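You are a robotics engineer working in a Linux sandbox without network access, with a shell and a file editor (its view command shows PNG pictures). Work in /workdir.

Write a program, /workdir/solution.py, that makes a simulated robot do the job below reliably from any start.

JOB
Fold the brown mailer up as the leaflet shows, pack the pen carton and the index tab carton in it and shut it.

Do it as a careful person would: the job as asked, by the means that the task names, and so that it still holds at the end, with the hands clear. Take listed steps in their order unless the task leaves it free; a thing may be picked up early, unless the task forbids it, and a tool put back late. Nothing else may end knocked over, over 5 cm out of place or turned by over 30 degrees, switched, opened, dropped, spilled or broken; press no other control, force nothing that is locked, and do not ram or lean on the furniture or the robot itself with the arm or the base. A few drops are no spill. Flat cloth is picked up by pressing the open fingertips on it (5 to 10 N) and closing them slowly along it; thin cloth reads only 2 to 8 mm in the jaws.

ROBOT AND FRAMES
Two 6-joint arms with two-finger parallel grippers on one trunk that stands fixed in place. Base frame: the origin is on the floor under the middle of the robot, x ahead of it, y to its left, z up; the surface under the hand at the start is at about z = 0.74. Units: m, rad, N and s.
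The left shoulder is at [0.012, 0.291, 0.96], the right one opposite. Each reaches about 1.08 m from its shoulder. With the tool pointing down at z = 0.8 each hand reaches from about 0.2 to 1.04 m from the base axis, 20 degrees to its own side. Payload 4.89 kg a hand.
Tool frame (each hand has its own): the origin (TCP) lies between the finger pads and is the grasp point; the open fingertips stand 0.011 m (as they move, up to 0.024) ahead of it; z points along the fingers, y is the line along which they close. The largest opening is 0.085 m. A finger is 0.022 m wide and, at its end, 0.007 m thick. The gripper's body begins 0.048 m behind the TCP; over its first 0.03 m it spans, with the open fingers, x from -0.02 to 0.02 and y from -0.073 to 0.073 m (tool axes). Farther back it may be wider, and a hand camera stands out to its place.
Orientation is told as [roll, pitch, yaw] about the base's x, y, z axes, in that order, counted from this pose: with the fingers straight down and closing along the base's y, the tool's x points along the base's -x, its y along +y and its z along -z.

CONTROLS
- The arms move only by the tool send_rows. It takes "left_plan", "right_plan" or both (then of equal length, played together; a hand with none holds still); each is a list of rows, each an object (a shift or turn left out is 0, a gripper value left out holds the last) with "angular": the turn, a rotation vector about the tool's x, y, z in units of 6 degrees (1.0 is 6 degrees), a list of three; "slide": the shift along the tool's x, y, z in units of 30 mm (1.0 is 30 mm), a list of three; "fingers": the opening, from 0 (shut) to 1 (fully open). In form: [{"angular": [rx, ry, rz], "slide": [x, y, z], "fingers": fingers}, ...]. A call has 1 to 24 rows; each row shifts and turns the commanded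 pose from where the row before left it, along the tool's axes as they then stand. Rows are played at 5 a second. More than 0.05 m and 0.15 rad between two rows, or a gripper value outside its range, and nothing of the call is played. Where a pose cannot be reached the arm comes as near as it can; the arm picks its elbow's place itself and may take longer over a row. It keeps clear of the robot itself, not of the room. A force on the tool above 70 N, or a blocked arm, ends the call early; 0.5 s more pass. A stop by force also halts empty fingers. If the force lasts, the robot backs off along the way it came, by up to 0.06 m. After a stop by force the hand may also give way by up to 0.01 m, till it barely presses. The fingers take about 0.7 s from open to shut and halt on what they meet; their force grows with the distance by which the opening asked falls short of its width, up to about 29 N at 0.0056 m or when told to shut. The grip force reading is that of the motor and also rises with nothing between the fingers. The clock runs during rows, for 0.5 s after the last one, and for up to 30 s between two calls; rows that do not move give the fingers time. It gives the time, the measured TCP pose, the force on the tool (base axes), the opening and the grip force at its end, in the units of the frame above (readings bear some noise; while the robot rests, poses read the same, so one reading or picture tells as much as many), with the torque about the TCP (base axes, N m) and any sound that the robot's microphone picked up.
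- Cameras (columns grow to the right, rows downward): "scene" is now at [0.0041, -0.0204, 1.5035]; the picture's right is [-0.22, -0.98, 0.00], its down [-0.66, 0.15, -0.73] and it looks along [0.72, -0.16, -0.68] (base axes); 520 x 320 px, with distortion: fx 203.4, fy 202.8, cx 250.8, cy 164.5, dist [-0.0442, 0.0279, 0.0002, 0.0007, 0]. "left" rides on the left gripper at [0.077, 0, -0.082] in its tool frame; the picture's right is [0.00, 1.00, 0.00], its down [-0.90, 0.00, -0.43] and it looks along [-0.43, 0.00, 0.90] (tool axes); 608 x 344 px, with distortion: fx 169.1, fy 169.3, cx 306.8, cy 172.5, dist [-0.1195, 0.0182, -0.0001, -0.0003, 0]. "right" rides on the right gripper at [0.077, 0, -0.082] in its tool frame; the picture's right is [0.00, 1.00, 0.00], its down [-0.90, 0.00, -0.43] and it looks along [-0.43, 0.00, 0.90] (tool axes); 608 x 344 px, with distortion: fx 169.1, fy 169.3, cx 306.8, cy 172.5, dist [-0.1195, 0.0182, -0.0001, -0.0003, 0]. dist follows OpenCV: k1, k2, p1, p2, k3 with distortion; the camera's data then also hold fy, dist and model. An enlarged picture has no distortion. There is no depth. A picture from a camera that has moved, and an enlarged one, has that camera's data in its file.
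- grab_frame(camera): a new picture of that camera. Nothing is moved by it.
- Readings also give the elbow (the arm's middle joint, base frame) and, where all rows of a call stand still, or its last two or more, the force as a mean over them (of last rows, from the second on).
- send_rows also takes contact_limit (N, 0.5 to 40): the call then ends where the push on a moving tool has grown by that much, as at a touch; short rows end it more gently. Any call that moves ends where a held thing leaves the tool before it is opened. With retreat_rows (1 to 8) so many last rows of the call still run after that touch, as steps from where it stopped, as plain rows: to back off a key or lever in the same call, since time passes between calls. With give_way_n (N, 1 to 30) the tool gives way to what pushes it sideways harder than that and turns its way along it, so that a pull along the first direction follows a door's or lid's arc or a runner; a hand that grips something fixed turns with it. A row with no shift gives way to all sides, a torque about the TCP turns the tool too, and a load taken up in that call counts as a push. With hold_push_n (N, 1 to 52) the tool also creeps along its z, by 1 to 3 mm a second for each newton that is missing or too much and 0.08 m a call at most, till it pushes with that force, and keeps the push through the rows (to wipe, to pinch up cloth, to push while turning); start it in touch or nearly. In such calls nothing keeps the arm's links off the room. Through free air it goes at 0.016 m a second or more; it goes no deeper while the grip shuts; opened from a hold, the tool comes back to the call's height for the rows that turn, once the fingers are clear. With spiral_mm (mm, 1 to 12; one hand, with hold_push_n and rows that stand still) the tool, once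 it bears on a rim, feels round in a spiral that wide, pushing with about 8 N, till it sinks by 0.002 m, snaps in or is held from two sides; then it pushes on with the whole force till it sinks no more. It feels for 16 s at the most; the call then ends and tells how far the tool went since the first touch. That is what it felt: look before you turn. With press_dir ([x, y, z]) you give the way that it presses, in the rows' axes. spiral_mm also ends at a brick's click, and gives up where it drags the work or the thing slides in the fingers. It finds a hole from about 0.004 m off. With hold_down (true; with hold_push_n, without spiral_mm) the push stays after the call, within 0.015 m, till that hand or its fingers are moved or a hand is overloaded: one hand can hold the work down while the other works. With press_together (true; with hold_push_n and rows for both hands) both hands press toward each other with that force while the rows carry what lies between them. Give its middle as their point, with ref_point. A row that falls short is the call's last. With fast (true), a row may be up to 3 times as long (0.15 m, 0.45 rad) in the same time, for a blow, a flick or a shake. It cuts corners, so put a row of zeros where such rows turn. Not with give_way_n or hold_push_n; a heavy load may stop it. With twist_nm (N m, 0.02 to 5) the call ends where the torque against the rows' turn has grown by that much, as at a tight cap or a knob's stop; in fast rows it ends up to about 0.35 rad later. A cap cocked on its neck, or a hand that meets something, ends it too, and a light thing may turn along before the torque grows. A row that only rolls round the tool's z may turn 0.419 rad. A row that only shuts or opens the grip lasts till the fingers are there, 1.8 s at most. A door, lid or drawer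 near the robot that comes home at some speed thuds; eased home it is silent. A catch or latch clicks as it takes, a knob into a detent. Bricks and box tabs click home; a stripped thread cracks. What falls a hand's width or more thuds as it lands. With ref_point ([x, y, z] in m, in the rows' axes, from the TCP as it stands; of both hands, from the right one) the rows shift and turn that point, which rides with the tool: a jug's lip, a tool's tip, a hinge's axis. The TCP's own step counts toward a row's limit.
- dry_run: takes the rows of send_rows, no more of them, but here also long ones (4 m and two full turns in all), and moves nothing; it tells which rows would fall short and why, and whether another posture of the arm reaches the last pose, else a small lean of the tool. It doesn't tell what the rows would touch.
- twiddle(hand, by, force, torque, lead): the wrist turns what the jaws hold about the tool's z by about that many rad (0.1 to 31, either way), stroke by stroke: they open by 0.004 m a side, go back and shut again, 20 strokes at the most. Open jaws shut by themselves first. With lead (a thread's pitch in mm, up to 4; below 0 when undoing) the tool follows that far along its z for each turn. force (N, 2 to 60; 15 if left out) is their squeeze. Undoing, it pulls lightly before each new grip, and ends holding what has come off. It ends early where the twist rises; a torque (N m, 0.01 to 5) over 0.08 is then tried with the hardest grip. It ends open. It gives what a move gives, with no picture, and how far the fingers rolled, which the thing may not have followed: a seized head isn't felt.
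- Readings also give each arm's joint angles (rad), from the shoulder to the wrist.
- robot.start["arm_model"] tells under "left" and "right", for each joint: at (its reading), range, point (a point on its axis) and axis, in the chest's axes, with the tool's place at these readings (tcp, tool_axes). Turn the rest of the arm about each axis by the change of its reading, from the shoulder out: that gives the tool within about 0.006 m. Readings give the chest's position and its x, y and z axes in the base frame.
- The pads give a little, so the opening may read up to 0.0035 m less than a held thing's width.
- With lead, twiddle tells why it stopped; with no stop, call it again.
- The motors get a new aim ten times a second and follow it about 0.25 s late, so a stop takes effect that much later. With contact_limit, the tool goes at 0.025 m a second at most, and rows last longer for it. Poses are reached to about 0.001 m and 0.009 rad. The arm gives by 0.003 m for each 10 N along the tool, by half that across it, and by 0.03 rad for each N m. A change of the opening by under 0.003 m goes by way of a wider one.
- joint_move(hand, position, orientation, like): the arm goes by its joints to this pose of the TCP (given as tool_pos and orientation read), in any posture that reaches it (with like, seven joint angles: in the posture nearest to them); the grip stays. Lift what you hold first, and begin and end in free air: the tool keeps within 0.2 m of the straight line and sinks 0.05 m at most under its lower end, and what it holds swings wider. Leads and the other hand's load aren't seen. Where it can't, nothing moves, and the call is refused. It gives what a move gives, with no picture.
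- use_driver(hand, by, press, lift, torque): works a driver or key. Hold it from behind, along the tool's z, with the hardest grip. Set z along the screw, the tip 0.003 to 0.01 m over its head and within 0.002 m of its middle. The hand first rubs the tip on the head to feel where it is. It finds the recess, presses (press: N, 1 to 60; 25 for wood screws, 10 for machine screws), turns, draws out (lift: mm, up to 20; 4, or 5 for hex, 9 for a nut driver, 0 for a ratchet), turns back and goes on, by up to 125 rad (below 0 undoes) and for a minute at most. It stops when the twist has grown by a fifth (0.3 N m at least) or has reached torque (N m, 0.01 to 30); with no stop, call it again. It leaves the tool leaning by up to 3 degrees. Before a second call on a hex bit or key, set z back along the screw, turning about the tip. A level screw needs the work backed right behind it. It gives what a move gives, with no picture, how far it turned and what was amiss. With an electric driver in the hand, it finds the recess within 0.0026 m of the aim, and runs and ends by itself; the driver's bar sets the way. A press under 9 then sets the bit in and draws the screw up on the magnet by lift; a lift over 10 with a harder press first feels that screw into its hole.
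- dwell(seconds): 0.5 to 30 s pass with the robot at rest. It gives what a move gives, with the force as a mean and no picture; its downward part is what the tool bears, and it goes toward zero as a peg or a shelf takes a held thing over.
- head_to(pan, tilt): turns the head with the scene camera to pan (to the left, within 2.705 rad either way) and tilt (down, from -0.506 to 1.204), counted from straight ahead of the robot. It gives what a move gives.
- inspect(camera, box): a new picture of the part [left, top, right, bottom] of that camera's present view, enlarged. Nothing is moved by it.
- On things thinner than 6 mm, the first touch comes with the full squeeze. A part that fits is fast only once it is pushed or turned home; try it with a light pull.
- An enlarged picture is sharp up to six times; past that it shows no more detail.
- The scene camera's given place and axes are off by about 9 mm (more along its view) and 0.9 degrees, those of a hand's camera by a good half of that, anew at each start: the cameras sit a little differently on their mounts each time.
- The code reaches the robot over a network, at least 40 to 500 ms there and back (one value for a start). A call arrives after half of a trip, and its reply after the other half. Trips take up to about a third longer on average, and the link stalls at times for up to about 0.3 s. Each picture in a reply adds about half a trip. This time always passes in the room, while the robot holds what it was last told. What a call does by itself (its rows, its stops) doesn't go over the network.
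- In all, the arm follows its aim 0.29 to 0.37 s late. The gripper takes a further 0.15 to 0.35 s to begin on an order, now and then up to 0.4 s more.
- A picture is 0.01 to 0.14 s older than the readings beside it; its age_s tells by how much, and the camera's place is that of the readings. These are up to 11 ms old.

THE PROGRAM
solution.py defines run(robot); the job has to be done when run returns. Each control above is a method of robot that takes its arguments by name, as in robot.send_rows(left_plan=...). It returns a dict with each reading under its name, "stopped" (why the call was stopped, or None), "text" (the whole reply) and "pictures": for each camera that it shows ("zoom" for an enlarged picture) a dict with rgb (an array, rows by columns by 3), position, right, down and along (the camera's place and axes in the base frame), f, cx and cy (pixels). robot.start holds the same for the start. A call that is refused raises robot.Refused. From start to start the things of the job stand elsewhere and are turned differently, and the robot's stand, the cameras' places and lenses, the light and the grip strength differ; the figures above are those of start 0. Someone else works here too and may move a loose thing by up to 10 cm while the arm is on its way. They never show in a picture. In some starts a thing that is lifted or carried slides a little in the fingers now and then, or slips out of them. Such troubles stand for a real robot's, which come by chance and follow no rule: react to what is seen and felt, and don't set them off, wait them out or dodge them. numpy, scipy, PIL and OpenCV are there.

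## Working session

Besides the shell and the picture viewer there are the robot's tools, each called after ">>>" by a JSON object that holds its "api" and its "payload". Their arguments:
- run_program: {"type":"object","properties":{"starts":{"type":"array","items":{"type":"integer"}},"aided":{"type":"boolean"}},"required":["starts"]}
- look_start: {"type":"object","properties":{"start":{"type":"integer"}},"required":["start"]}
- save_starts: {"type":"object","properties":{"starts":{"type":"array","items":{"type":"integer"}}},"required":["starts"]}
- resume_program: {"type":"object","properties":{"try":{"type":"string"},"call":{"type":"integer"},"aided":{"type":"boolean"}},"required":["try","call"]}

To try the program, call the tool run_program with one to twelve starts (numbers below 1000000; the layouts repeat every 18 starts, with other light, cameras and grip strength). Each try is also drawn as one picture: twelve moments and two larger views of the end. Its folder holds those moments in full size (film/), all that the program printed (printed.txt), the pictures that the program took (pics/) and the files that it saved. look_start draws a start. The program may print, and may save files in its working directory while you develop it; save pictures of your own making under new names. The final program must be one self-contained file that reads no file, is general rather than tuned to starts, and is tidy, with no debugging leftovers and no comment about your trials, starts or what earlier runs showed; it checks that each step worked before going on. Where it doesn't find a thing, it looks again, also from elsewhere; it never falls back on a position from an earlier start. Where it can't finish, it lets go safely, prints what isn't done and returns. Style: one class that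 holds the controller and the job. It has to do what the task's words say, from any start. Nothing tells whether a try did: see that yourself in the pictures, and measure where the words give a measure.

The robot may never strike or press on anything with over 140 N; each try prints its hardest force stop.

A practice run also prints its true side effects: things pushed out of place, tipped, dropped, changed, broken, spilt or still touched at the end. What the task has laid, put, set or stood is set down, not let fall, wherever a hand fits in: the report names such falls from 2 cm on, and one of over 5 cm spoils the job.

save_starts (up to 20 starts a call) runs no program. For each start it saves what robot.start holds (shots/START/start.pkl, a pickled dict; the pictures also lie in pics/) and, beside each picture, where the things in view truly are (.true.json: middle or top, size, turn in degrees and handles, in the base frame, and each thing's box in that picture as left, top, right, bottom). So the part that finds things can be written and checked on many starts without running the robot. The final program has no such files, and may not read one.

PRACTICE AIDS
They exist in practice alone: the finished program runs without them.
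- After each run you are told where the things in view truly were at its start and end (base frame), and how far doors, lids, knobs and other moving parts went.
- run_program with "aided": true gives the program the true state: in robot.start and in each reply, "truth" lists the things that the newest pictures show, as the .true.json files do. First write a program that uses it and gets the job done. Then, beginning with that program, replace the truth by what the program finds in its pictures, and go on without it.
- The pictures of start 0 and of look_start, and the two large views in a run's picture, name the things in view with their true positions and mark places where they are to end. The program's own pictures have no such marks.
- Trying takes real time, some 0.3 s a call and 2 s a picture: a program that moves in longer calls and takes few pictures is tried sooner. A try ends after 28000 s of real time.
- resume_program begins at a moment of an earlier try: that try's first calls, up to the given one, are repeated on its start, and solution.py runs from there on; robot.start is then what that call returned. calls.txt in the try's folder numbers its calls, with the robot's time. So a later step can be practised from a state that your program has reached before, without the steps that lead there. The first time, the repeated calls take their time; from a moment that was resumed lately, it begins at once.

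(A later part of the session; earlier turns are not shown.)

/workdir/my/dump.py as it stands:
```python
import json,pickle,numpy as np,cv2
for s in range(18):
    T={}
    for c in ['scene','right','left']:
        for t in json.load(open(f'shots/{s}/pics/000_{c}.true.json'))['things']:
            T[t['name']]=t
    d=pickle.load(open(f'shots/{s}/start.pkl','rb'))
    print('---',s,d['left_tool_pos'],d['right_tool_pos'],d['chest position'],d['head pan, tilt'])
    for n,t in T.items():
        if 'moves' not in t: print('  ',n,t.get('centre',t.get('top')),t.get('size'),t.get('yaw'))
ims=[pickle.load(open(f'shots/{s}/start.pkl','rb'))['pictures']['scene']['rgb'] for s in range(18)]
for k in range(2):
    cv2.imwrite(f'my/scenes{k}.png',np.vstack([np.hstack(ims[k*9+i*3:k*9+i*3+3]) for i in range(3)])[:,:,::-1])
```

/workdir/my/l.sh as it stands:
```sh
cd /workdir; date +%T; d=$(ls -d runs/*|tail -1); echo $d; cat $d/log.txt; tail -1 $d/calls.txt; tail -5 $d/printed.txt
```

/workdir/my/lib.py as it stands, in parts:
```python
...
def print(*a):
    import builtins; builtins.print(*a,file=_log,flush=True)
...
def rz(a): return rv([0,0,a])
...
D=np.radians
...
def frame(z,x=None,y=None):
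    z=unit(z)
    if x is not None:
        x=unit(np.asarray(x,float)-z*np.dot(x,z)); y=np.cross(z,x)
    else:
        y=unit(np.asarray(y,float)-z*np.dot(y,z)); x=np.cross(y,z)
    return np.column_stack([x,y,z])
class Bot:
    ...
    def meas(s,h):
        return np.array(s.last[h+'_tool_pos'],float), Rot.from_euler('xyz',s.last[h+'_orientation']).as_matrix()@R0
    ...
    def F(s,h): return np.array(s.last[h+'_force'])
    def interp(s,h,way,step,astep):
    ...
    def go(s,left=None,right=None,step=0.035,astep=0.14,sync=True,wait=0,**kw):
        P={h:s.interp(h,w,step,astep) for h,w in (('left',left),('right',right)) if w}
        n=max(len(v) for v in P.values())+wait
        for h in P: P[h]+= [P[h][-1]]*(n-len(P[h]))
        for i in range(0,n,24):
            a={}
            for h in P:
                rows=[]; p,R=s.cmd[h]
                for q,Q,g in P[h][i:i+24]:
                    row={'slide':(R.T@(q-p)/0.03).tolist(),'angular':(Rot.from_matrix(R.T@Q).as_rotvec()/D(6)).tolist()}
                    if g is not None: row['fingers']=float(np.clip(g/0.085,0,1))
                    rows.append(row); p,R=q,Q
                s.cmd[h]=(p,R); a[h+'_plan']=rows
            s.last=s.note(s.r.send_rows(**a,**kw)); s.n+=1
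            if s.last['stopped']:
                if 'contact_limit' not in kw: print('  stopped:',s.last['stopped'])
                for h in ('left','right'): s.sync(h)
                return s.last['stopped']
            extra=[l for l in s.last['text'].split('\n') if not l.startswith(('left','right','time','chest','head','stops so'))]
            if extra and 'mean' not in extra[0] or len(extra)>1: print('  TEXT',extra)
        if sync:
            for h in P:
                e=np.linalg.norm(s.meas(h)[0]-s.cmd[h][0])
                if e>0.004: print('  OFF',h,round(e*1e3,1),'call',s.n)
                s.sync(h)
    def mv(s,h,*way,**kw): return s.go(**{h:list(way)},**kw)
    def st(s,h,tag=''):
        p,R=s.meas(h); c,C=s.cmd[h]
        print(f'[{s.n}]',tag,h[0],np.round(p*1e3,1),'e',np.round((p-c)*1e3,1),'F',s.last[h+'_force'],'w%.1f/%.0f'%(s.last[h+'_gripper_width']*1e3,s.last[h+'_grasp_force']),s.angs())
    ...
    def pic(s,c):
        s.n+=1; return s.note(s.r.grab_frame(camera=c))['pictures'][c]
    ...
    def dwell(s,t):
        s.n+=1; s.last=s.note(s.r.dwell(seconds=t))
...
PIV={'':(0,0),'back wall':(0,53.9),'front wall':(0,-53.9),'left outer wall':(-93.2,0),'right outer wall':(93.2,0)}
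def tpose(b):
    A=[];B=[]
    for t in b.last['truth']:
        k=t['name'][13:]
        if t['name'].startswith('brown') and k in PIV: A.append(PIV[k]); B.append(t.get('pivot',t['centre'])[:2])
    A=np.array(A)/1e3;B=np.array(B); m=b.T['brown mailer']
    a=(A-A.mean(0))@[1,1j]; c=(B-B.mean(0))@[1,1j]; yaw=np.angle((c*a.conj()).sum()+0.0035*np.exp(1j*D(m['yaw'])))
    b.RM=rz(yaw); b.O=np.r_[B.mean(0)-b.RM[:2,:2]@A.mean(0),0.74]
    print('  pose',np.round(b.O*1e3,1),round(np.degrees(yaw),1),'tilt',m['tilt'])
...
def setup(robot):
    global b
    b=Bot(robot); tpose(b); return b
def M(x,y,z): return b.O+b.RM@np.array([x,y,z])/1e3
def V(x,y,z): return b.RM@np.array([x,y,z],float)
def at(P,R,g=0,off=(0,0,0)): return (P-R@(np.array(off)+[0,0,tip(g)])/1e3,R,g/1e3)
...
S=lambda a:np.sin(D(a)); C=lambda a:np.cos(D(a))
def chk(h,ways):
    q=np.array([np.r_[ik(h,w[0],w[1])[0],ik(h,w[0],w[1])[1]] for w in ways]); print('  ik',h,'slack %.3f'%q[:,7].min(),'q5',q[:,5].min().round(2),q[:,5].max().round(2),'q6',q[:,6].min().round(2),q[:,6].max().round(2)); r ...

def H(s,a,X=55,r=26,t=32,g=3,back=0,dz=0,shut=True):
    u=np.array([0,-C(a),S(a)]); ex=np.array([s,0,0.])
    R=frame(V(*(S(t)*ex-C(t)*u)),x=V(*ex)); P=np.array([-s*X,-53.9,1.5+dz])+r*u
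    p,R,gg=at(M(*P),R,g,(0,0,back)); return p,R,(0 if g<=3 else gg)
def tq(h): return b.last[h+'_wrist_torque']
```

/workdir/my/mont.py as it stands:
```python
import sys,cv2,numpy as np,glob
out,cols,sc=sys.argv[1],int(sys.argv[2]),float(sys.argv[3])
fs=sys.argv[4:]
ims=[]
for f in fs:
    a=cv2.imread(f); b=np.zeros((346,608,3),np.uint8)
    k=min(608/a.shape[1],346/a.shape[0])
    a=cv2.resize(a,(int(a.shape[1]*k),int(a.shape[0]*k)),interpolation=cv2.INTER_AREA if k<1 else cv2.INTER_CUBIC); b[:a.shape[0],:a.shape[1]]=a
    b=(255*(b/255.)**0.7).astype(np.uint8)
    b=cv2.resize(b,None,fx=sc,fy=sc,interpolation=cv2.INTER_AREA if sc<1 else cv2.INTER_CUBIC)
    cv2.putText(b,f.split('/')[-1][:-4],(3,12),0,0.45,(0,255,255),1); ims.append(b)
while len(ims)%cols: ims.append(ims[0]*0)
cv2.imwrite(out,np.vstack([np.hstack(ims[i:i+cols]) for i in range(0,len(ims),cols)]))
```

```bash
sh /workdir/my/l.sh; cd /workdir; python my/mont.py my/a.png 2 1 $(ls -d runs/*|tail -1)/pics/*.png
```

```text
13:27:26
runs/015_start5
  pose [ 747.2 -307.2  740. ] -89.8 tilt 0
  ik left slack 0.158 q5 1.75 1.78 q6 1.57 1.57
[1]  l [ 588.3 -203.3  741.3] e [0. 0. 0.] F [-0.9, 0.3, -0.6] w36.0/0 
[0.766, 1.471, 0.0, 1.269, 4.311, 1.78, 1.569]
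[3]  l [ 646.9 -240.   742.1] e [0. 0. 0.] F [0.3, -0.2, 0.0] w36.0/0 
[5]  l [ 647.4 -240.   741.5] e [ 0.6 -0.1  0. ] F [-0.2, -0.5, 1.1] w2.7/32 
[-0.04, -0.07, -0.09]
  pose [ 747.2 -307.2  740. ] -89.8 tilt 0
  ik left slack 0.132 q5 1.65 1.75 q6 1.69 1.9
[6] 30 l [ 653.3 -239.8  764.3] e [ 0.3  0.  -0.4] F [1.3, 0.8, 2.9] w3.1/31 fw=29
[-0.18, -0.37, 0.02]
  ik left slack 0.166 q5 1.39 1.57 q6 1.99 2.12
[7] 60 l [ 669.4 -239.7  782. ] e [-0.5  0.1  0.4] F [-0.6, -1.4, 1.9] w3.1/31 fw=59
[-0.12, -0.31, -0.04]
  ik left slack 0.097 q5 1.1 1.29 q6 2.15 2.19
[8] 90 l [ 692.4 -239.3  788. ] e [-0.7  0.4  0.2] F [0.3, 0.3, 1.6] w3.1/31 fw=90
[-0.03, -0.2, -0.03]
  pose [ 746.2 -307.4  740. ] -90.3 tilt 0
23 40.7 s grab_frame
```

View /workdir/my/a.png

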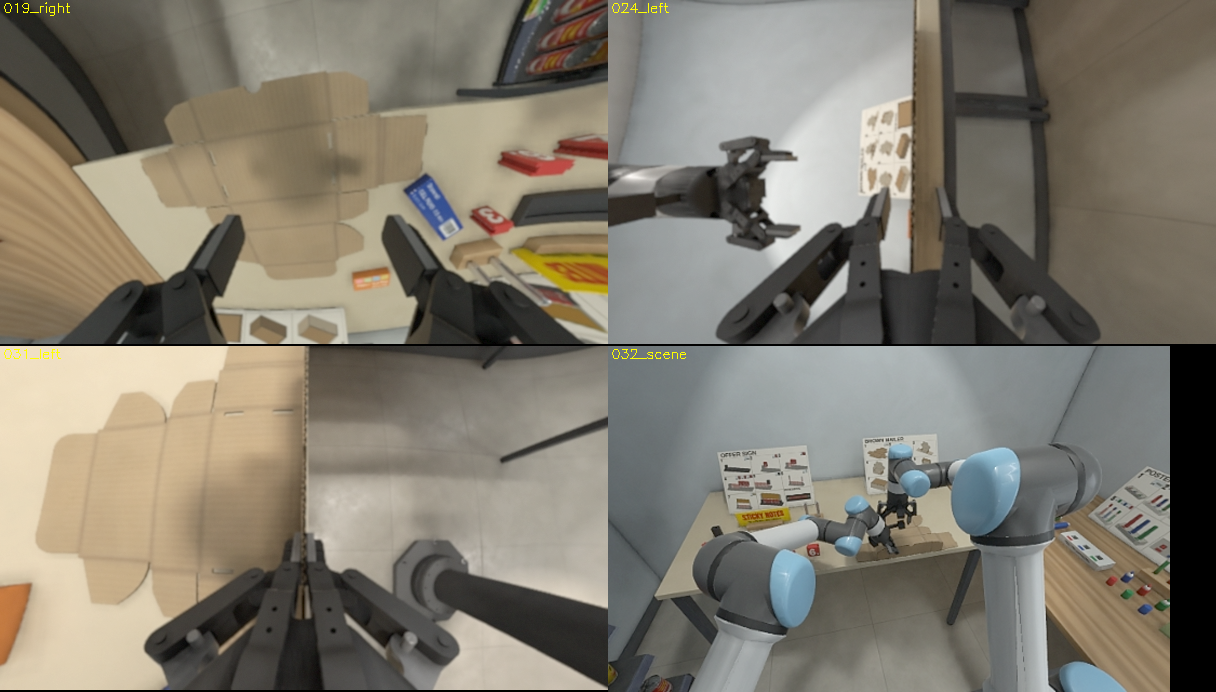

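```bash
cd /workdir; cat > my/e6.py <<'E'
def run(robot):
    b=setup(robot); h='right'
    Rl=frame(V(0,S(58),-C(58)),x=V(0,-1,0)); low=(11,0,0)
    def RT(lean): return frame(V(-S(58),-C(58)*S(lean),-C(58)*C(lean)),x=V(-1,0,0))
    up=(11,0,0)
    b.go(left=chk('left',[at(M(0,-100,120),Rl,85,low),at(M(0,-100,15),Rl,85,low)]),right=chk(h,[at(M(110,240,150),RT(0),0,up),at(M(100,240,23),RT(0),0,up)]))
    b.go(left=[at(M(0,-100,-5),Rl,85,low)],right=[at(M(95,240,22),RT(0),0,up)],step=0.006); b.st('left'); b.pic(h); tpose(b); print(b.T['brown mailer tuck flap'])
    b.mv(h,at(M(62,240,22),RT(0),0,up),step=0.02); b.st(h)
    b.mv('left',at(M(0,-100,8),Rl,85,low),step=0.005); b.pic(h); tpose(b);print(b.T['brown mailer tuck flap'])
    b.mv('left',at(M(0,-20,8),Rl,85,low))
    b.mv('left',at(M(0,-20,-5),Rl,85,low),step=0.004,sync=False,wait=1); b.st('left'); tpose(b)
    K=dict(sync=False,step=0.025,astep=0.14)
    def arc(a):
        t=np.interp(a,[0,70,110],[186,186,50]); d=np.interp(a,[0,60,70],[11,10,8])
        side=np.interp(a,[0,55,80,110],[58,58,30,20]); lean=np.interp(a,[0,55,80,110,135],[0,0,30,15,0])
        R=frame(V(-S(side),-C(side)*S(lean),-C(side)*C(lean)),x=V(-1,0,0))
        return at(M(np.interp(a,[70,110],[62,40]),54+t*C(a)+d*S(a),1.5+t*S(a)-d*C(a)),R,0,up)
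    for A in (range(12,31,6),range(36,61,6),range(65,81,5),range(85,111,5),range(115,136,5)):
        b.mv(h,*chk(h,[arc(a) for a in A]),**K); b.pic(h); b.st(h,A[-1]); b.st('left')
    for i in range(2): b.dwell(10); b.st(h)
    R=arc(110)[1]
    b.mv(h,*[at(M(40,54+50*C(a)+8*S(a),1.5+50*S(a)-8*C(a)),R,0,up) for a in (120,105,95)],**K); b.st(h)
E
cat my/lib.py my/e6.py > solution.py; cat > my/v.sh <<'E'
cd /workdir; sh my/l.sh; d=$(ls -d runs/*|tail -1); python my/mont.py my/a.png ${1:-3} ${2:-0.75} $(ls $d/pics/*.png | tail -${3:-9})
E
```

```text
(no output)
```

>>> {"api": "resume_program", "payload": {"try": "011_start5", "call": 13, "aided": true}}

```text
start 5: the program ran to its end; ended at 73 s after 23 calls; force stops 0; side effects: none; picture: runs/016_start5/film.png
truly, at the start (base frame, m): brown mailer middle [0.814, -0.382, 0.741], turned -82.0 degrees; pen carton middle [0.851, -0.066, 0.749], turned 43.0 degrees; brown mailer inside top [0.818, -0.382, 0.743], turned -82.0 degrees; index tab carton middle [1.039, -0.155, 0.749], turned -86.0 degrees; figure six block middle [0.78, 0.082, 0.765], turned -93.0 degrees; figure two block middle [0.77, 0.172, 0.765], turned -84.0 degrees; figure three block middle [0.89, 0.057, 0.765], turned -85.0 degrees; word block middle [0.77, 0.282, 0.765], turned -92.0 degrees; brown mailer left inner wall middle [0.787, -0.193, 0.741], turned to 0.0 degrees (shut 90.0, open 0.0); brown mailer right front ear middle [0.747, -0.506, 0.741], turned to -0.0 degrees (shut 90.0, open 0.0); brown mailer front wall middle [0.73, -0.394, 0.741], turned to 0.0 degrees (shut 90.0, open 0.0); brown mailer left wall top middle [0.792, -0.226, 0.741], turned to 0.0 degrees (shut 90.0, open 0.0); grooved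 post middle [1.0, 0.049, 0.798], turned -180.0 degrees; grooved post middle [1.0, 0.101, 0.798], turned -180.0 degrees; sign foot middle [0.9, 0.28, 0.771], turned -90.0 degrees; brown mailer left front ear middle [0.715, -0.281, 0.741], turned to -0.0 degrees (shut 90.0, open 0.0)
truly, at the end (base frame, m): brown mailer middle [0.747, -0.307, 0.742], turned -90.0 degrees; pen carton middle [0.861, -0.048, 0.749], turned 37.0 degrees; brown mailer inside top [0.751, -0.307, 0.743], turned -90.0 degrees; index tab carton middle [1.039, -0.155, 0.749], turned -86.0 degrees; brown mailer right outer wall middle [0.748, -0.431, 0.742], turned to 0.0 degrees (shut 90.0, open 0.0); brown mailer right back ear middle [0.831, -0.421, 0.742], turned to 0.5 degrees (shut 90.0, open 0.0); brown mailer right wall top middle [0.748, -0.465, 0.742], turned to 0.0 degrees (shut 90.0, open 0.0); brown mailer right inner wall middle [0.748, -0.498, 0.742], turned to 0.0 degrees (shut 90.0, open 0.0); brown mailer front wall middle [0.663, -0.307, 0.742], turned to 0.2 degrees (shut 90.0, open 0.0); brown mailer back wall middle [0.832, -0.307, 0.741], turned to -0.0 degrees (shut 90.0, open 0.0); brown mailer right front ear middle [0.665, -0.421, 0.742], turned to 0.4 degrees (shut 90.0, open 0.0); brown mailer left front ear middle [0.664, -0.194, 0.742], turned to 0.1 degrees (shut 90.0, open 0.0); brown mailer right lid wing middle [0.915, -0.411, 0.742], turned to 0.2 degrees (shut 90.0, open 0.0); brown mailer left outer wall middle [0.747, -0.183, 0.741], turned to -0.0 degrees (shut 90.0, open 0.0); brown mailer lid middle [0.915, -0.307, 0.742], turned to 0.0 degrees (shut 90.0, open 0.0); brown mailer left wall top middle [0.747, -0.149, 0.742], turned to 0.1 degrees (shut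 90.0, open 0.0)
truly, parts that move: brown mailer left inner wall turns from 90 (shut) to 0 (open) degrees: 0 at the start, 0 to 0.1 on the way, 0.1 at the end; brown mailer right front ear turns from 90 (shut) to 0 (open) degrees: -0 at the start, -0 to 0.4 on the way, 0.4 at the end; brown mailer front wall turns from 90 (shut) to 0 (open) degrees: 0 at the start, 0 to 0.2 on the way, 0.2 at the end; brown mailer left wall top turns from 90 (shut) to 0 (open) degrees: 0 at the start, 0 to 0.1 on the way, 0.1 at the end; brown mailer left front ear turns from 90 (shut) to 0 (open) degrees: -0 at the start, -0 to 0.1 on the way, 0.1 at the end; brown mailer left outer wall turns from 90 (shut) to 0 (open) degrees: -0 at the start, -0 to -0 on the way, -0 at the end; brown mailer left back ear turns from 90 (shut) to 0 (open) degrees: 0.5 at the start, 0.5 to 0.5 on the way, 0.5 at the end; brown mailer back wall turns from 90 (shut) to 0 (open) degrees: -0 at the start, -0 to -0 on the way, -0 at the end
```

```bash
sh /workdir/my/v.sh 3 0.7 7
```

```text
13:29:35
runs/016_start5
  pose [ 747.2 -307.2  740. ] -89.8 tilt 0
  ik left slack 0.068 q5 2.32 2.32 q6 0.62 0.62
  ik right slack -0.051 q5 0.66 0.67 q6 0.92 0.93
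  OFF left 135.7 call 1
  OFF right 154.3 call 1
  OFF left 119.6 call 3
  OFF right 130.1 call 3
[3]  l [ 643.  -261.9  860.6] e [0. 0. 0.] F [0.5, 0.3, 0.9] w85.1/0 
  pose [ 747.2 -307.2  740. ] -89.8 tilt 0
{'name': 'brown mailer tuck flap', 'centre': [0.994, -0.307, 0.742], 'handles': [[1.013, -0.307, 0.742]], 'moves': 'turns', 'axis': [0.0, -1.0, 0.0], 'pivot': [0.967, -0.307, 0.742], 'now': 0.0, 'shut_open': [90.0, 0.0]}
  OFF right 108.5 call 5
[5]  r [ 932.6 -394.   858.9] e [0. 0. 0.] F [-0.1, -0.5, -0.8] w0.1/29 
  OFF left 101.3 call 6
  pose [ 747.2 -307.2  740. ] -89.8 tilt 0
{'name': 'brown mailer tuck flap', 'centre': [0.994, -0.307, 0.742], 'handles': [[1.013, -0.307, 0.742]], 'moves': 'turns', 'axis': [0.0, -1.0, 0.0], 'pivot': [0.967, -0.307, 0.742], 'now': 0.0, 'shut_open': [90.0, 0.0]}
  OFF left 130.1 call 8
[10]  l [ 642.3 -264.6  855. ] e [-81.6  42.7 105. ] F [-0.8, 0.0, -0.4] w85.1/0 
  pose [ 747.2 -307.2  740. ] -89.8 tilt 0
  ik right slack -0.029 q5 0.64 0.65 q6 0.98 0.99
[12] 30 r [ 936.9 -394.   849.6] e [-30.9   0.5  20.9] F [-0.4, -0.1, 0.2] w0.1/29 
[12]  l [ 642.3 -264.7  855. ] e [-81.6  42.6 105. ] F [1.0, 1.5, -0.9] w85.1/0 
  ik right slack -0.004 q5 0.65 0.76 q6 0.95 1.06
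[14] 60 r [ 862.7 -397.5  915.7] e [-41.1  -3.3  12.3] F [0.4, 0.5, 0.0] w0.1/29 
[14]  l [ 642.2 -264.6  854.9] e [-81.7  42.7 104.9] F [-0.5, -0.1, 0.2] w85.1/0 
  ik right slack -0.005 q5 0.87 1.18 q6 1.15 1.34
[16] 80 r [ 802.8 -400.9  906. ] e [-40.5 -16.1   3.1] F [-0.3, -0.5, 0.0] w0.1/29 
[16]  l [ 642.4 -264.5  854.9] e [-81.5  42.8 104.9] F [-0.1, -1.0, -0.2] w85.1/0 
  ik right slack 0.022 q5 1.2 1.28 q6 1.34 1.36
[18] 110 r [ 767.9 -405.3  805.9] e [-28.7 -39.8  -3.3] F [0.4, -0.4, 0.5] w0.1/29 
[18]  l [ 642.5 -264.4  855. ] e [-81.4  42.9 105. ] F [-0.2, 0.1, 0.0] w85.1/0 
  ik right slack 0.138 q5 1.23 1.27 q6 1.32 1.35
[20] 135 r [ 744.7 -412.7  794.7] e [-27.  -47.1  -6.4] F [0.8, -0.3, -0.2] w0.1/29 
[20]  l [ 642.5 -264.5  855. ] e [-81.4  42.8 105. ] F [0.2, 0.9, 0.1] w85.1/0 
[21]  r [ 744.7 -412.6  794.6] e [-27.  -47.   -6.5] F [0.2, 0.3, 0.8] w0.1/29 
[22]  r [ 744.7 -412.6  794.6] e [-27.  -47.   -6.5] F [0.0, -0.2, 0.1] w0.1/29 
[23]  r [ 780.2 -402.5  807.4] e [-29.6 -37.   -2.6] F [0.0, -0.2, 0.3] w0.1/30 
36 73.1 s send_rows
```

View /workdir/my/a.png

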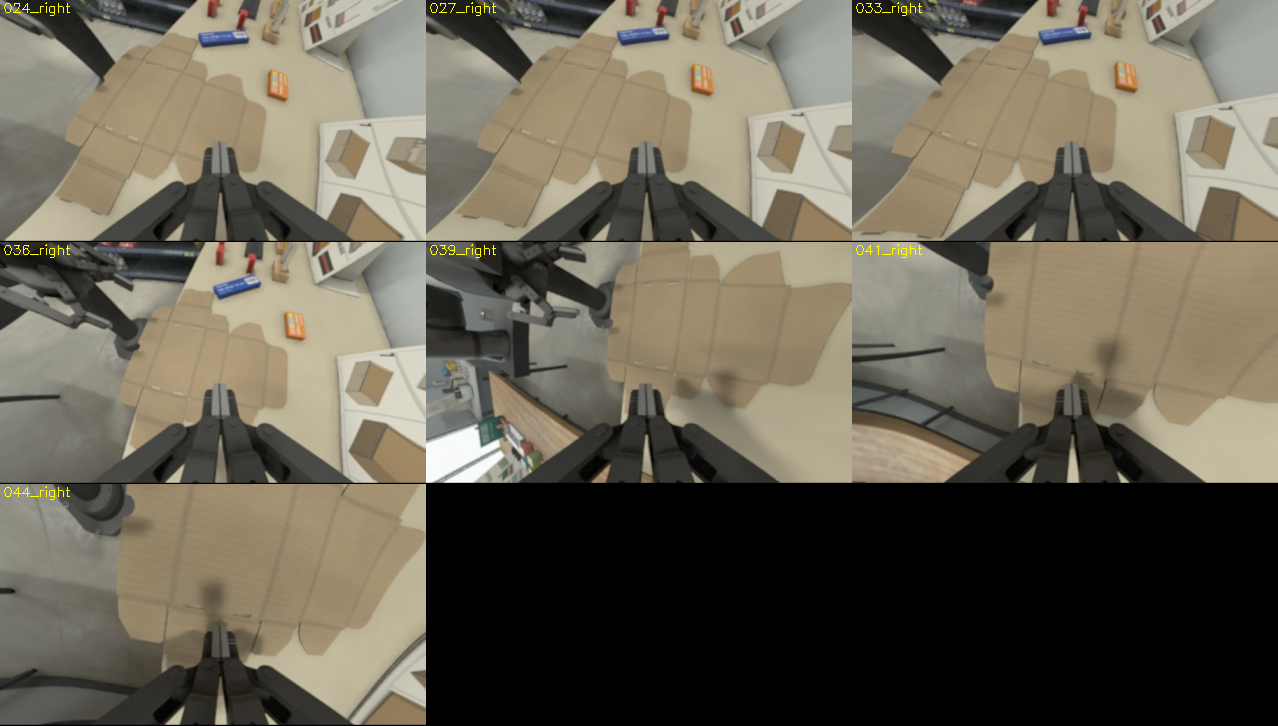

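```bash
cd /workdir; python - <<'E'
import pickle
d=pickle.load(open('shots/5/start.pkl','rb'))
for k,v in d['arm_model']['right'].items(): print(k,v)
print([k for k in d])
print({k:v for k,v in d['pictures']['left'].items() if k!='rgb'})
E
python my/dump.py | grep -E "^---|mailer \[|carton" | awk '/^---/{printf "\n%s:",$2;next}{gsub(/\[0.186.*003\]|\[0.15, 0.045, 0.018\]|\[0.08, 0.05, 0.018\]|, 0.74[0-9]\]|brown|carton|index|\[/,"");printf "%s",$0}' | tr -s ' '
```

```text
at [-0.39043, 0.02251, 0.0, 1.71339, 1.73625, 1.57027, -0.38973]
range [[-2.96706, 2.96706], [-1.65806, 1.95477], [0.0, 0.0], [0.03491, 2.86234], [-1.15192, 4.76475], [-2.96706, 2.96706], [-3.05433, 3.05433]]
point [[0.06, -0.42, 0.0], [0.1125, -0.2924, 0.0], [0.1125, -0.2924, 0.0], [0.0715, -0.4172, 0.4249], [0.4291, -0.5643, 0.3605], [0.4774, -0.4469, 0.3605], [0.5699, -0.4849, 0.2606]]
axis [[0.0, 0.0, 1.0], [0.3806, 0.9247, 0.0], [0.0, 0.0, 0.0], [0.3806, 0.9247, 0.0], [-0.3806, -0.9247, 0.0], [-0.9247, 0.3806, -0.0004], [0.0006, 0.0003, -1.0]]
slides [False, False, False, False, False, False, False]
tcp [0.57, -0.4849, 0.1185]
tool_axes [[-1.0, 0.0006, -0.0006], [0.0006, 1.0, 0.0003], [0.0006, 0.0003, -1.0]]
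['stopped', 'text', 'time_s', 'left_tool_pos', 'left_orientation', 'left_force', 'left_wrist_torque', 'left_gripper_width', 'left_grasp_force', 'left_joint angles', 'left_elbow', 'right_tool_pos', 'right_orientation', 'right_force', 'right_wrist_torque', 'right_gripper_width', 'right_grasp_force', 'right_joint angles', 'right_elbow', 'chest position', 'chest axes', 'head pan, tilt', 'pictures', 'arm_model']
{'position': array([0.5679, 0.0537, 1.06  ]), 'right': array([5.e-04, 1.e+00, 9.e-04]), 'down': array([ 9.032e-01, -9.000e-04,  4.293e-01]), 'along': array([ 4.293e-01,  6.000e-04, -9.032e-01]), 'f': 169.1, 'cx': 306.8, 'cy': 172.5, 'fy': 169.3, 'dist': array([-1.195e-01,  1.820e-02, -1.000e-04, -3.000e-04,  0.000e+00]), 'model': 'radial', 'age_s': 0.044}

0: mailer 0.826, -0.365 74.0 pen 0.766, 0.045 -124.0 tab 0.954, -0.038 -12.0
1: mailer 0.798, -0.484 -21.0 pen 0.942, -0.133 -63.0 tab 0.656, -0.248 139.0
2: mailer 0.828, -0.207 178.0 pen 0.671, 0.025 74.0 tab 0.845, 0.051 -134.0
3: mailer 0.783, -0.368 -124.0 pen 0.744, -0.121 89.0 tab 0.963, -0.04 151.0
4: mailer 0.796, -0.406 -74.0 pen 0.823, -0.06 -136.0 tab 0.941, -0.034 -101.0
5: mailer 0.814, -0.382 -82.0 pen 0.851, -0.066 43.0 tab 1.039, -0.155 -86.0
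6: mailer 0.731, -0.361 -108.0 pen 0.706, 0.004 69.0 tab 0.96, -0.091 155.0
7: mailer 0.734, -0.425 -121.0 pen 0.722, -0.1 128.0 tab 0.894, -0.056 4.0
8: mailer 0.789, -0.335 -180.0 pen 0.721, -0.124 -80.0 tab 0.902, -0.12 -4.0
9: mailer 0.771, -0.453 -67.0 pen 0.667, -0.097 83.0 tab 0.771, -0.098 117.0
10: mailer 0.781, -0.334 -85.0 pen 0.694, -0.056 -141.0 tab 0.869, -0.022 -90.0
11: mailer 0.783, -0.419 -51.0 pen 0.778, -0.088 3.0 tab 0.933, -0.111 23.0
12: mailer 0.738, -0.421 -85.0 pen 0.918, -0.195 3.0 tab 0.843, -0.098 -174.0
13: mailer 0.749, -0.268 -38.0 pen 0.692, 0.023 -109.0 tab 0.867, 0.056 -45.0
14: mailer 0.805, -0.462 -63.0 pen 0.882, -0.02 100.0 tab 0.963, -0.097 -87.0
15: mailer 0.764, -0.293 -108.0 pen 0.763, 0.042 -60.0 tab 0.953, -0.076 137.0
16: mailer 0.784, -0.245 -104.0 pen 0.759, 0.033 -9.0 tab 0.961, -0.063 -114.0
17: mailer 0.716, -0.26 -92.0 pen 0.834, 0.023 -108.0 tab 0.974, 0.016 -161.0
```

```bash
cd /workdir; python - <<'E'
s=open('/workdir/my/lib.py').read()
s=s.replace("""            extra=[l for""","""            for h in P:
                e=np.linalg.norm(s.meas(h)[0]-s.cmd[h][0])
                if e>0.025: raise RuntimeError('fell short %s %.0f call %d'%(h,e*1e3,s.n))
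            extra=[l for""")
s=s.replace("def tpose(b):\n","def tpose(b):\n    if 'fake' in b.last:\n        if not hasattr(b,'O'): setpose(*b.last['fake'])\n        return\n")
s+='''
def setpose(x,y,yaw): b.O=np.array([x,y,0.74]); b.RM=rz(D(yaw))
def myaw(): return np.degrees(np.arctan2(b.RM[1,0],b.RM[0,0]))
def carry(h,x,y,yaw,**kw):
    p,R=b.cmd[h]; d=(yaw-myaw()+180)%360-180; n=int(max(abs(d)/6,np.linalg.norm([x,y]-b.O[:2])/0.02))+1; W=[]
    for f in np.arange(1,n+1)/n:
        Q=rz(D(d*f)); W.append((b.O+f*([x,y,0.74]-b.O)+Q@(p-b.O),Q@R))
    b.mv(h,*W,sync=False,step=0.045,**kw); setpose(x,y,yaw)
'''
s=s.replace("b=Bot(robot); tpose(b); return b","b=Bot(robot); tpose(b); return b")
open('/workdir/my/lib.py','w').write(s)
E
cat > my/fake.py <<'E'
import sys,os,pickle,numpy as np,builtins
from scipy.spatial.transform import Rotation as Rot
R0=np.diag([-1.,1.,-1.])
def chain(h,p,R):
    p=np.array(p,float)-[0,0,0.96]; Mm=np.diag([1.,-1 if h=='left' else 1,1]); p=Mm@p; R=Mm@R@Mm
    z=R[:,2]; B=np.array([0.06,-0.42,0]); W=p-0.242*z-B
    r=np.hypot(W[0],W[1]); q1=np.arctan2(W[1],W[0])-np.arcsin(min(1,0.134/r))
    er=np.array([np.cos(q1),np.sin(q1),0]); et=np.array([-er[1],er[0],0])
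    d5=np.cross(z,et); d5/=np.linalg.norm(d5); q5=np.arccos(z@et)
    A=W-0.1*d5; a,c=A@er,A[2]; L=np.hypot(a,c)
    q3=np.arccos(np.clip((L*L-0.425**2-0.392**2)/(2*.425*.392),-1,1))
    q2=np.arctan2(a,c)-np.arctan2(.392*np.sin(q3),.425+.392*np.cos(q3))
    q4=q2+q3-np.arctan2(-d5[2],d5@er); q6=np.arctan2(R[:,1]@d5,-R[:,0]@d5)
    E=.425*(er*np.sin(q2)+[0,0,np.cos(q2)])
    pts=[E,A-.134*et,A,W,W+0.15*z]
    return np.array([q1,q2,q3,q4,q5,q6,0.817-L]),np.array([Mm@(B+x)+[0,0,.96] for x in pts])
def dense(P): return np.vstack([np.linspace(a,b,8) for a,b in zip(P[:-1],P[1:])])
class Fake:
    class Refused(Exception): pass
    def __init__(s,st,pose):
        s.S={h:[np.array(st[h+'_tool_pos']),Rot.from_euler('xyz',st[h+'_orientation']).as_matrix()@R0,st[h+'_gripper_width']] for h in('left','right')}
        s.pose=pose; s.t=0; s.n=0; s.start=s.rep()
    def rep(s):
        r={'stopped':None,'text':'time','fake':s.pose,'pictures':dict(left=0,right=0,scene=0,zoom=0),'time_s':s.t}
        for h,(p,R,g) in s.S.items():
            r.update({h+'_tool_pos':p.copy(),h+'_orientation':Rot.from_matrix(R@R0.T).as_euler('xyz'),h+'_force':[0,0,0],h+'_wrist_torque':[0,0,0],h+'_gripper_width':g,h+'_grasp_force':0,h+'_joint angles':[0]*7})
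        return r
    def send_rows(s,left_plan=None,right_plan=None,**kw):
        s.n+=1; P={h:v for h,v in(('left',left_plan),('right',right_plan)) if v}; Q={h:[chain(h,*s.S[h][:2])[0]] for h in P}; dm=9
        for i in range(len(list(P.values())[0])):
            for h in P:
                r=P[h][i]; p,R,g=s.S[h]; sl=np.array(r.get('slide',[0,0,0]))*.03; an=np.radians(6)*np.array(r.get('angular',[0,0,0]))
                if np.linalg.norm(sl)>.05 or np.linalg.norm(an)>.15: builtins.print('ROW TOO LONG',s.n)
                s.S[h]=[p+R@sl,R@Rot.from_rotvec(an).as_matrix(),r['fingers']*.085 if 'fingers' in r else g]; Q[h].append(chain(h,*s.S[h][:2])[0])
            A,B=[dense(chain(h,*s.S[h][:2])[1]) for h in('left','right')]; dm=min(dm,np.linalg.norm(A[:,None]-B,axis=2).min()); s.t+=.2
        s.t+=.7
        for h in P:
            q=np.array(Q[h]); w=[]
            if q[:,6].min()<.02: w.append('slack %.3f'%q[:,6].min())
            if np.sin(q[:,4]).min()<.42: w.append('sing %.2f'%np.sin(q[:,4]).min())
            if abs(q[:,5]).max()>2.95 or abs(np.diff(q[:,5])).max()>2: w.append('q6')
            if q[:,3].max()>4.68: w.append('q4 %.2f'%q[:,3].max())
            if q[:,1].max()>1.9: w.append('q2')
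            if q[:,2].max()>2.6: w.append('q3 %.2f'%q[:,2].max())
            if dm<.13: w.append('arms %.3f'%dm)
            if w:
                import traceback
                builtins.print('call',s.n,h,w,[f.line[:70] for f in traceback.extract_stack() if f.name=='run'])
        return s.rep()
    def grab_frame(s,**k): s.n+=1; return s.rep()
    inspect=grab_frame
    def dwell(s,seconds): s.n+=1; s.t+=seconds; return s.rep()
if __name__=='__main__':
    st=pickle.load(open(sys.argv[1],'rb')); sys.path.insert(0,'/workdir'); os.chdir('/tmp')
    import solution
    f=Fake(st,st['pose']); solution.look=lambda *a:None; solution.run(f); builtins.print('fake ok: calls',f.n,'time %.0f'%f.t)
E
cat >> my/lib.py <<'E'
def mark(name):
    d={k:v for k,v in b.last.items() if k not in('pictures','truth')}; d['pose']=(b.O[0],b.O[1],myaw()); pickle.dump(d,open(name+'.pkl','wb')); print('  MARK',name,'after call',b.n)
E
python - <<'E'
import pickle
pickle.dump({'left_tool_pos':[0.645,0.054,0.982],'right_tool_pos':[0.76,-0.33,1.0],'left_orientation':[0,0,0],'right_orientation':[0,0,0],'left_gripper_width':.085,'right_gripper_width':.085,'pose':(0.747,-0.307,-90)},open('/workdir/my/s011.pkl','wb'))
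E
cat > my/e7.py <<'E'
EDGE=0.68
def ear(sy,a,g=3,back=0,gam=33,X=111,r=26):
    u=np.array([0,sy*C(a),S(a)]); ex=np.array([1.,0,0])
    R=frame(V(*(-C(gam)*ex-S(gam)*u)),x=V(*ex))
    p,R,gg=at(M(*(np.array([X,sy*53.9,1.5])+r*u)),R,g,(0,0,back)); return p,R,(0 if g<=3 else gg)
def run(robot):
    b=setup(robot); h='right'
    R=frame(V(-S(33),C(33),0),x=V(1,0,0)); G=lambda g,back:at(M(105,-84,1.5),R,g,(0,0,back))
    p,_,g=G(30,70)
    b.mv(h,(p+[-0.02,0,0.16],R,g),(p,R,g)); b.mv(h,G(30,1),step=0.025)
    b.mv(h,G(0,0),wait=4,sync=False); b.st(h)
    carry(h,EDGE+0.080,-0.25,180); b.st(h); b.mv(h,(None,None,0.03),wait=2); b.pic('scene'); tpose(b)
    b.mv(h,(b.cmd[h][0]-b.cmd[h][1][:,2]*0.05,),(b.cmd[h][0]-b.cmd[h][1][:,2]*0.05+[0,0,.1],)); mark('s180')
    for sy in (1,-1):
        p,R,g=ear(sy,0,30,62)
        b.mv(h,(p+[0,0,0.1],R,g),(p,R,g)); b.mv(h,ear(sy,0,30,1),step=0.025); b.mv(h,ear(sy,0),wait=4,sync=False); b.st(h)
        for A in ((10,20,30,40),(50,60,70,80,90),(100,110,120,130,134)):
            b.mv(h,*[ear(sy,a) for a in A],sync=False,astep=0.1); b.pic(h); b.st(h,A[-1]); print(tq(h))
        for t in (5,10,15): b.dwell(t); print(tq(h))
        b.pic('scene')
        b.mv(h,*[ear(sy,a) for a in (120,105,90,80)],sync=False); print(tq(h)); b.mv(h,ear(sy,80,30),wait=2); b.mv(h,ear(sy,80,30,70)); b.pic(h); b.st(h); tpose(b); mark('w%d'%sy)
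E
cat my/lib.py my/e7.py > solution.py; python my/fake.py my/s011.pkl
```

```text
call 1 right ['sing 0.08', 'q4 4.92'] ['b.mv(h,(p+[-0.02,0,0.16],R,g),(p,R,g)); b.mv(h,G(30,1),step=0.025)']
call 2 right ['sing 0.12', 'q4 4.92'] ['b.mv(h,(p+[-0.02,0,0.16],R,g),(p,R,g)); b.mv(h,G(30,1),step=0.025)']
call 3 right ['sing 0.30', 'q4 4.81'] ['b.mv(h,G(0,0),wait=4,sync=False); b.st(h)']
call 4 right ['sing 0.03', 'q6', 'q4 5.09'] ['carry(h,EDGE+0.080,-0.25,180); b.st(h); b.mv(h,(None,None,0.03),wait=2']
call 5 right ['sing 0.03'] ['carry(h,EDGE+0.080,-0.25,180); b.st(h); b.mv(h,(None,None,0.03),wait=2']
call 7 right ['sing 0.03'] ['b.mv(h,(b.cmd[h][0]-b.cmd[h][1][:,2]*0.05,),(b.cmd[h][0]-b.cmd[h][1][:']
call 8 right ['sing 0.11', 'q4 4.99'] ['b.mv(h,(p+[0,0,0.1],R,g),(p,R,g)); b.mv(h,ear(sy,0,30,1),step=0.025); ']
call 9 right ['sing 0.29', 'q4 5.03'] ['b.mv(h,(p+[0,0,0.1],R,g),(p,R,g)); b.mv(h,ear(sy,0,30,1),step=0.025); ']
call 10 right ['sing 0.29', 'q4 5.03'] ['b.mv(h,(p+[0,0,0.1],R,g),(p,R,g)); b.mv(h,ear(sy,0,30,1),step=0.025); ']
call 11 right ['q4 4.91'] ['b.mv(h,(p+[0,0,0.1],R,g),(p,R,g)); b.mv(h,ear(sy,0,30,1),step=0.025); ']
call 12 right ['q4 4.90'] ['b.mv(h,*[ear(sy,a) for a in A],sync=False,astep=0.1); b.pic(h); b.st(h']
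call 26 right ['sing 0.31'] ['b.mv(h,(p+[0,0,0.1],R,g),(p,R,g)); b.mv(h,ear(sy,0,30,1),step=0.025); ']
call 27 right ['sing 0.31'] ['b.mv(h,(p+[0,0,0.1],R,g),(p,R,g)); b.mv(h,ear(sy,0,30,1),step=0.025); ']
call 28 right ['sing 0.41'] ['b.mv(h,(p+[0,0,0.1],R,g),(p,R,g)); b.mv(h,ear(sy,0,30,1),step=0.025); ']
call 29 right ['sing 0.41'] ['b.mv(h,*[ear(sy,a) for a in A],sync=False,astep=0.1); b.pic(h); b.st(h']
fake ok: calls 42 time 116
```

```bash
cd /workdir; cat > my/e6.py <<'E'
EDGE=0.68
def run(robot):
    b=setup(robot); h='left'
    def RT(side,lean): return frame(V(-S(side),-C(side)*S(lean),-C(side)*C(lean)),x=V(-1,0,0))
    up=(11,0,0); low=(11,0,0)
    HH=lambda a,**k:H(1,a,X=40,t=36,**k)
    p,R,g=HH(0,g=36,back=60)
    b.mv(h,(p+[-0.03,0.05,0.2],R,g),(p,R,g)); b.mv(h,HH(0,g=36,back=1),step=0.02)
    b.mv(h,HH(0),wait=4,sync=False); b.st(h)
    carry(h,EDGE+0.040,-0.28,-106); b.pic('right'); tpose(b)
    b.go(left=[HH(-8,dz=14)],right=[at(M(110,238,110),RT(56,0),0,up),at(M(100,238,23),RT(56,0),0,up)]); b.pic('right'); print(b.T.get('brown mailer tuck flap')); b.st(h)
    b.mv('right',at(M(60,238,22),RT(56,0),0,up),step=0.02)
    b.mv(h,HH(-2,dz=2),astep=0.03); b.mv(h,HH(-2,dz=2,g=36),wait=2); b.mv(h,HH(0,g=36,back=55))
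    b.pic('right'); tpose(b); print(b.T.get('brown mailer tuck flap')); mark('under')
    Rl=frame(V(0,S(58),-C(58)),x=V(0,-1,0))
    b.mv('left',(b.cmd[h][0]+[0,0,.06],),at(M(-20,-60,50),Rl,85,low),at(M(-20,-20,10),Rl,85,low))
    b.mv('left',at(M(-20,-20,-5),Rl,85,low),step=0.004,sync=False,wait=1); b.st('left'); tpose(b)
    K=dict(sync=False,step=0.025,astep=0.14); h='right'
    def arc(a):
        t=np.interp(a,[0,70,110],[184,184,50]); d=np.interp(a,[0,60,70],[11,10,8])
        side=np.interp(a,[0,50,80,110],[56,56,30,20]); lean=np.interp(a,[0,50,80,110,135],[0,0,30,15,0])
        return at(M(np.interp(a,[70,110],[60,40]),54+t*C(a)+d*S(a),1.5+t*S(a)-d*C(a)),RT(side,lean),0,up)
    for A in (range(12,31,6),range(36,61,6),range(65,81,5),range(85,111,5),range(115,136,5)):
        b.mv(h,*[arc(a) for a in A],**K); b.pic(h); b.st(h,A[-1]); print(b.F('left'))
    for i in range(2): b.dwell(10); b.st(h)
    R=arc(110)[1]
    b.mv(h,*[at(M(40,54+50*C(a)+8*S(a),1.5+50*S(a)-8*C(a)),R,0,up) for a in (120,105,95)],**K); b.st(h); mark('bw')
E
cat my/lib.py my/e6.py > solution.py; python my/fake.py my/s011.pkl
```

```text
fake ok: calls 27 time 54
```

>>> {"api": "resume_program", "payload": {"try": "011_start5", "call": 13, "aided": true}}

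```text
start 5: the program ran to its end; ended at 88 s after 27 calls; force stops 0; side effects: order box is still touched; order box right dust is still touched; picture: runs/017_start5/film.png
truly, at the start (base frame, m): brown mailer middle [0.814, -0.382, 0.741], turned -82.0 degrees; pen carton middle [0.851, -0.066, 0.749], turned 43.0 degrees; brown mailer inside top [0.818, -0.382, 0.743], turned -82.0 degrees; index tab carton middle [1.039, -0.155, 0.749], turned -86.0 degrees; figure six block middle [0.78, 0.082, 0.765], turned -93.0 degrees; figure two block middle [0.77, 0.172, 0.765], turned -84.0 degrees; figure three block middle [0.89, 0.057, 0.765], turned -85.0 degrees; word block middle [0.77, 0.282, 0.765], turned -92.0 degrees; brown mailer left inner wall middle [0.787, -0.193, 0.741], turned to 0.0 degrees (shut 90.0, open 0.0); brown mailer right front ear middle [0.747, -0.506, 0.741], turned to -0.0 degrees (shut 90.0, open 0.0); brown mailer front wall middle [0.73, -0.394, 0.741], turned to 0.0 degrees (shut 90.0, open 0.0); brown mailer left wall top middle [0.792, -0.226, 0.741], turned to 0.0 degrees (shut 90.0, open 0.0); grooved post middle [1.0, 0.049, 0.798], turned -180.0 degrees; grooved post middle [1.0, 0.101, 0.798], turned -180.0 degrees; sign foot middle [0.9, 0.28, 0.771], turned -90.0 degrees; brown mailer left front ear middle [0.715, -0.281, 0.741], turned to -0.0 degrees (shut 90.0, open 0.0)
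truly, at the end (base frame, m): brown mailer middle [0.721, -0.281, 0.741], turned -106.0 degrees; pen carton middle [0.886, -0.034, 0.749], turned 39.0 degrees; brown mailer inside top [0.725, -0.282, 0.743], turned -106.0 degrees; index tab carton middle [1.039, -0.155, 0.749], turned -86.0 degrees; brown mailer front wall middle [0.64, -0.258, 0.742], turned to 1.2 degrees (shut 90.0, open 0.0); brown mailer right back ear middle [0.735, -0.403, 0.77], turned to -1.3 degrees (shut 90.0, open 0.0); brown mailer back wall middle [0.765, -0.293, 0.771], turned to 105.3 degrees (shut 90.0, open 0.0); brown mailer right lid wing middle [0.715, -0.388, 0.851], turned to 0.2 degrees (shut 90.0, open 0.0); brown mailer lid middle [0.743, -0.287, 0.851], turned to 1.0 degrees (shut 90.0, open 0.0); brown mailer left outer wall middle [0.754, -0.162, 0.741], turned to 0.0 degrees (shut 90.0, open 0.0); brown mailer left front ear middle [0.671, -0.149, 0.742], turned to 0.5 degrees (shut 90.0, open 0.0); brown mailer right outer wall middle [0.687, -0.4, 0.741], turned to 0.0 degrees (shut 90.0, open 0.0); brown mailer left back ear middle [0.797, -0.184, 0.77], turned to -1.3 degrees (shut 90.0, open 0.0); brown mailer left lid wing middle [0.771, -0.187, 0.851], turned to 0.1 degrees (shut 90.0, open 0.0); brown mailer right wall top middle [0.678, -0.433, 0.742], turned to 0.0 degrees (shut 90.0, open 0.0); brown mailer left wall top middle [0.763, -0.129, 0.742], turned to 0.1 degrees (shut 90.0, open 0.0)
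truly, parts that move: brown mailer left inner wall turns from 90 (shut) to 0 (open) degrees: 0 at the start, 0 to 0.1 on the way, 0.1 at the end; brown mailer right front ear turns from 90 (shut) to 0 (open) degrees: -0 at the start, -0 to 0.4 on the way, 0.3 at the end; brown mailer front wall turns from 90 (shut) to 0 (open) degrees: 0 at the start, -3.3 to 2.2 on the way, 1.2 at the end; brown mailer left wall top turns from 90 (shut) to 0 (open) degrees: 0 at the start, 0 to 0.1 on the way, 0.1 at the end; brown mailer left front ear turns from 90 (shut) to 0 (open) degrees: -0 at the start, -0 to 0.5 on the way, 0.5 at the end; brown mailer left outer wall turns from 90 (shut) to 0 (open) degrees: -0 at the start, -0.6 to 0.2 on the way, 0 at the end; brown mailer left back ear turns from 90 (shut) to 0 (open) degrees: 0.5 at the start, -2.4 to 0.5 on the way, -1.3 at the end; brown mailer back wall turns from 90 (shut) to 0 (open) degrees: -0 at the start, -0.3 to 135.7 on the way, 105.3 at the end
```

```bash
sh /workdir/my/v.sh 3 0.7 8
```

```text
13:33:54
runs/017_start5
  pose [ 747.2 -307.2  740. ] -89.8 tilt 0
[3]  l [ 647.9 -253.6  741.3] e [ 0.2 -0.1 -0.2] F [0.3, -0.2, 2.8] w3.4/31 
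  pose [ 719.6 -281.4  740. ] -106.6 tilt 0
{'name': 'brown mailer tuck flap', 'centre': [0.954, -0.354, 0.777], 'handles': [[0.972, -0.359, 0.778]], 'moves': 'turns', 'axis': [-0.29, -0.96, 0.0], 'pivot': [0.928, -0.346, 0.775], 'now': 0.0, 'shut_open': [90.0, 0.0]}
[7]  l [ 639.9 -200.8  747.6] e [0. 0. 0.] F [0.2, 0.1, -0.1] w2.7/31 fw=-3
  pose [ 719.7 -281.6  740. ] -106.4 tilt 7
{'name': 'brown mailer tuck flap', 'centre': [0.954, -0.351, 0.78], 'handles': [[0.972, -0.357, 0.783]], 'moves': 'turns', 'axis': [-0.28, -0.96, -0.03], 'pivot': [0.928, -0.344, 0.776], 'now': 0.0, 'shut_open': [90.0, 0.0]}
  MARK under after call 12
[14]  l [ 702.8 -256.3  757.5] e [-0.2 -0.5  7.5] F [-2.7, 2.1, 13.9] w85.7/0 bw=7 l=5
  pose [ 720. -281.  740.] -106.1 tilt 0
[16] 30 r [ 906.1 -423.6  829.8] e [-0.1  0.5  1.2] F [-0.3, -1.4, -1.6] w0.0/29 bw=22 l=11
[ 0.1  0.9 14.4]
[18] 60 r [ 846.7 -406.   905.1] e [ 0.3 -0.1  1.3] F [0.4, -0.8, -0.9] w0.0/29 bw=56 l=9
[-0.4  1.7 14.5]
[20] 80 r [ 791.5 -380.   901.8] e [0.9 0.9 0.4] F [1.4, 0.2, 0.6] w0.0/29 bw=78 l=8
[ 0.2  1.1 13.2]
[22] 110 r [ 752.  -349.9  810.8] e [0.9 0.9 1.6] F [2.1, -1.2, 2.7] w0.0/29 bw=114
[ 0.5  0.6 13.8]
[24] 135 r [ 729.  -342.8  802.5] e [1.9 1.1 1.4] F [4.5, -1.6, 1.9] w0.0/29 lbe=-2 bw=135 rbe=-2
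[-0.8  1.7 13.9]
[25]  r [ 728.5 -342.8  802.4] e [1.4 1.1 1.3] F [3.0, -1.1, 2.5] w0.0/29 lbe=-2 bw=136 rbe=-2
[26]  r [ 728.4 -343.   802.3] e [1.3 0.9 1.2] F [2.1, -0.5, 1.9] w0.0/29 lbe=-2 bw=136 rbe=-2
[27]  r [ 764.9 -353.5  810.1] e [1.1 1.  0.1] F [0.8, 0.9, -0.3] w0.0/29 bw=105
  MARK bw after call 27
40 87.5 s send_rows
```

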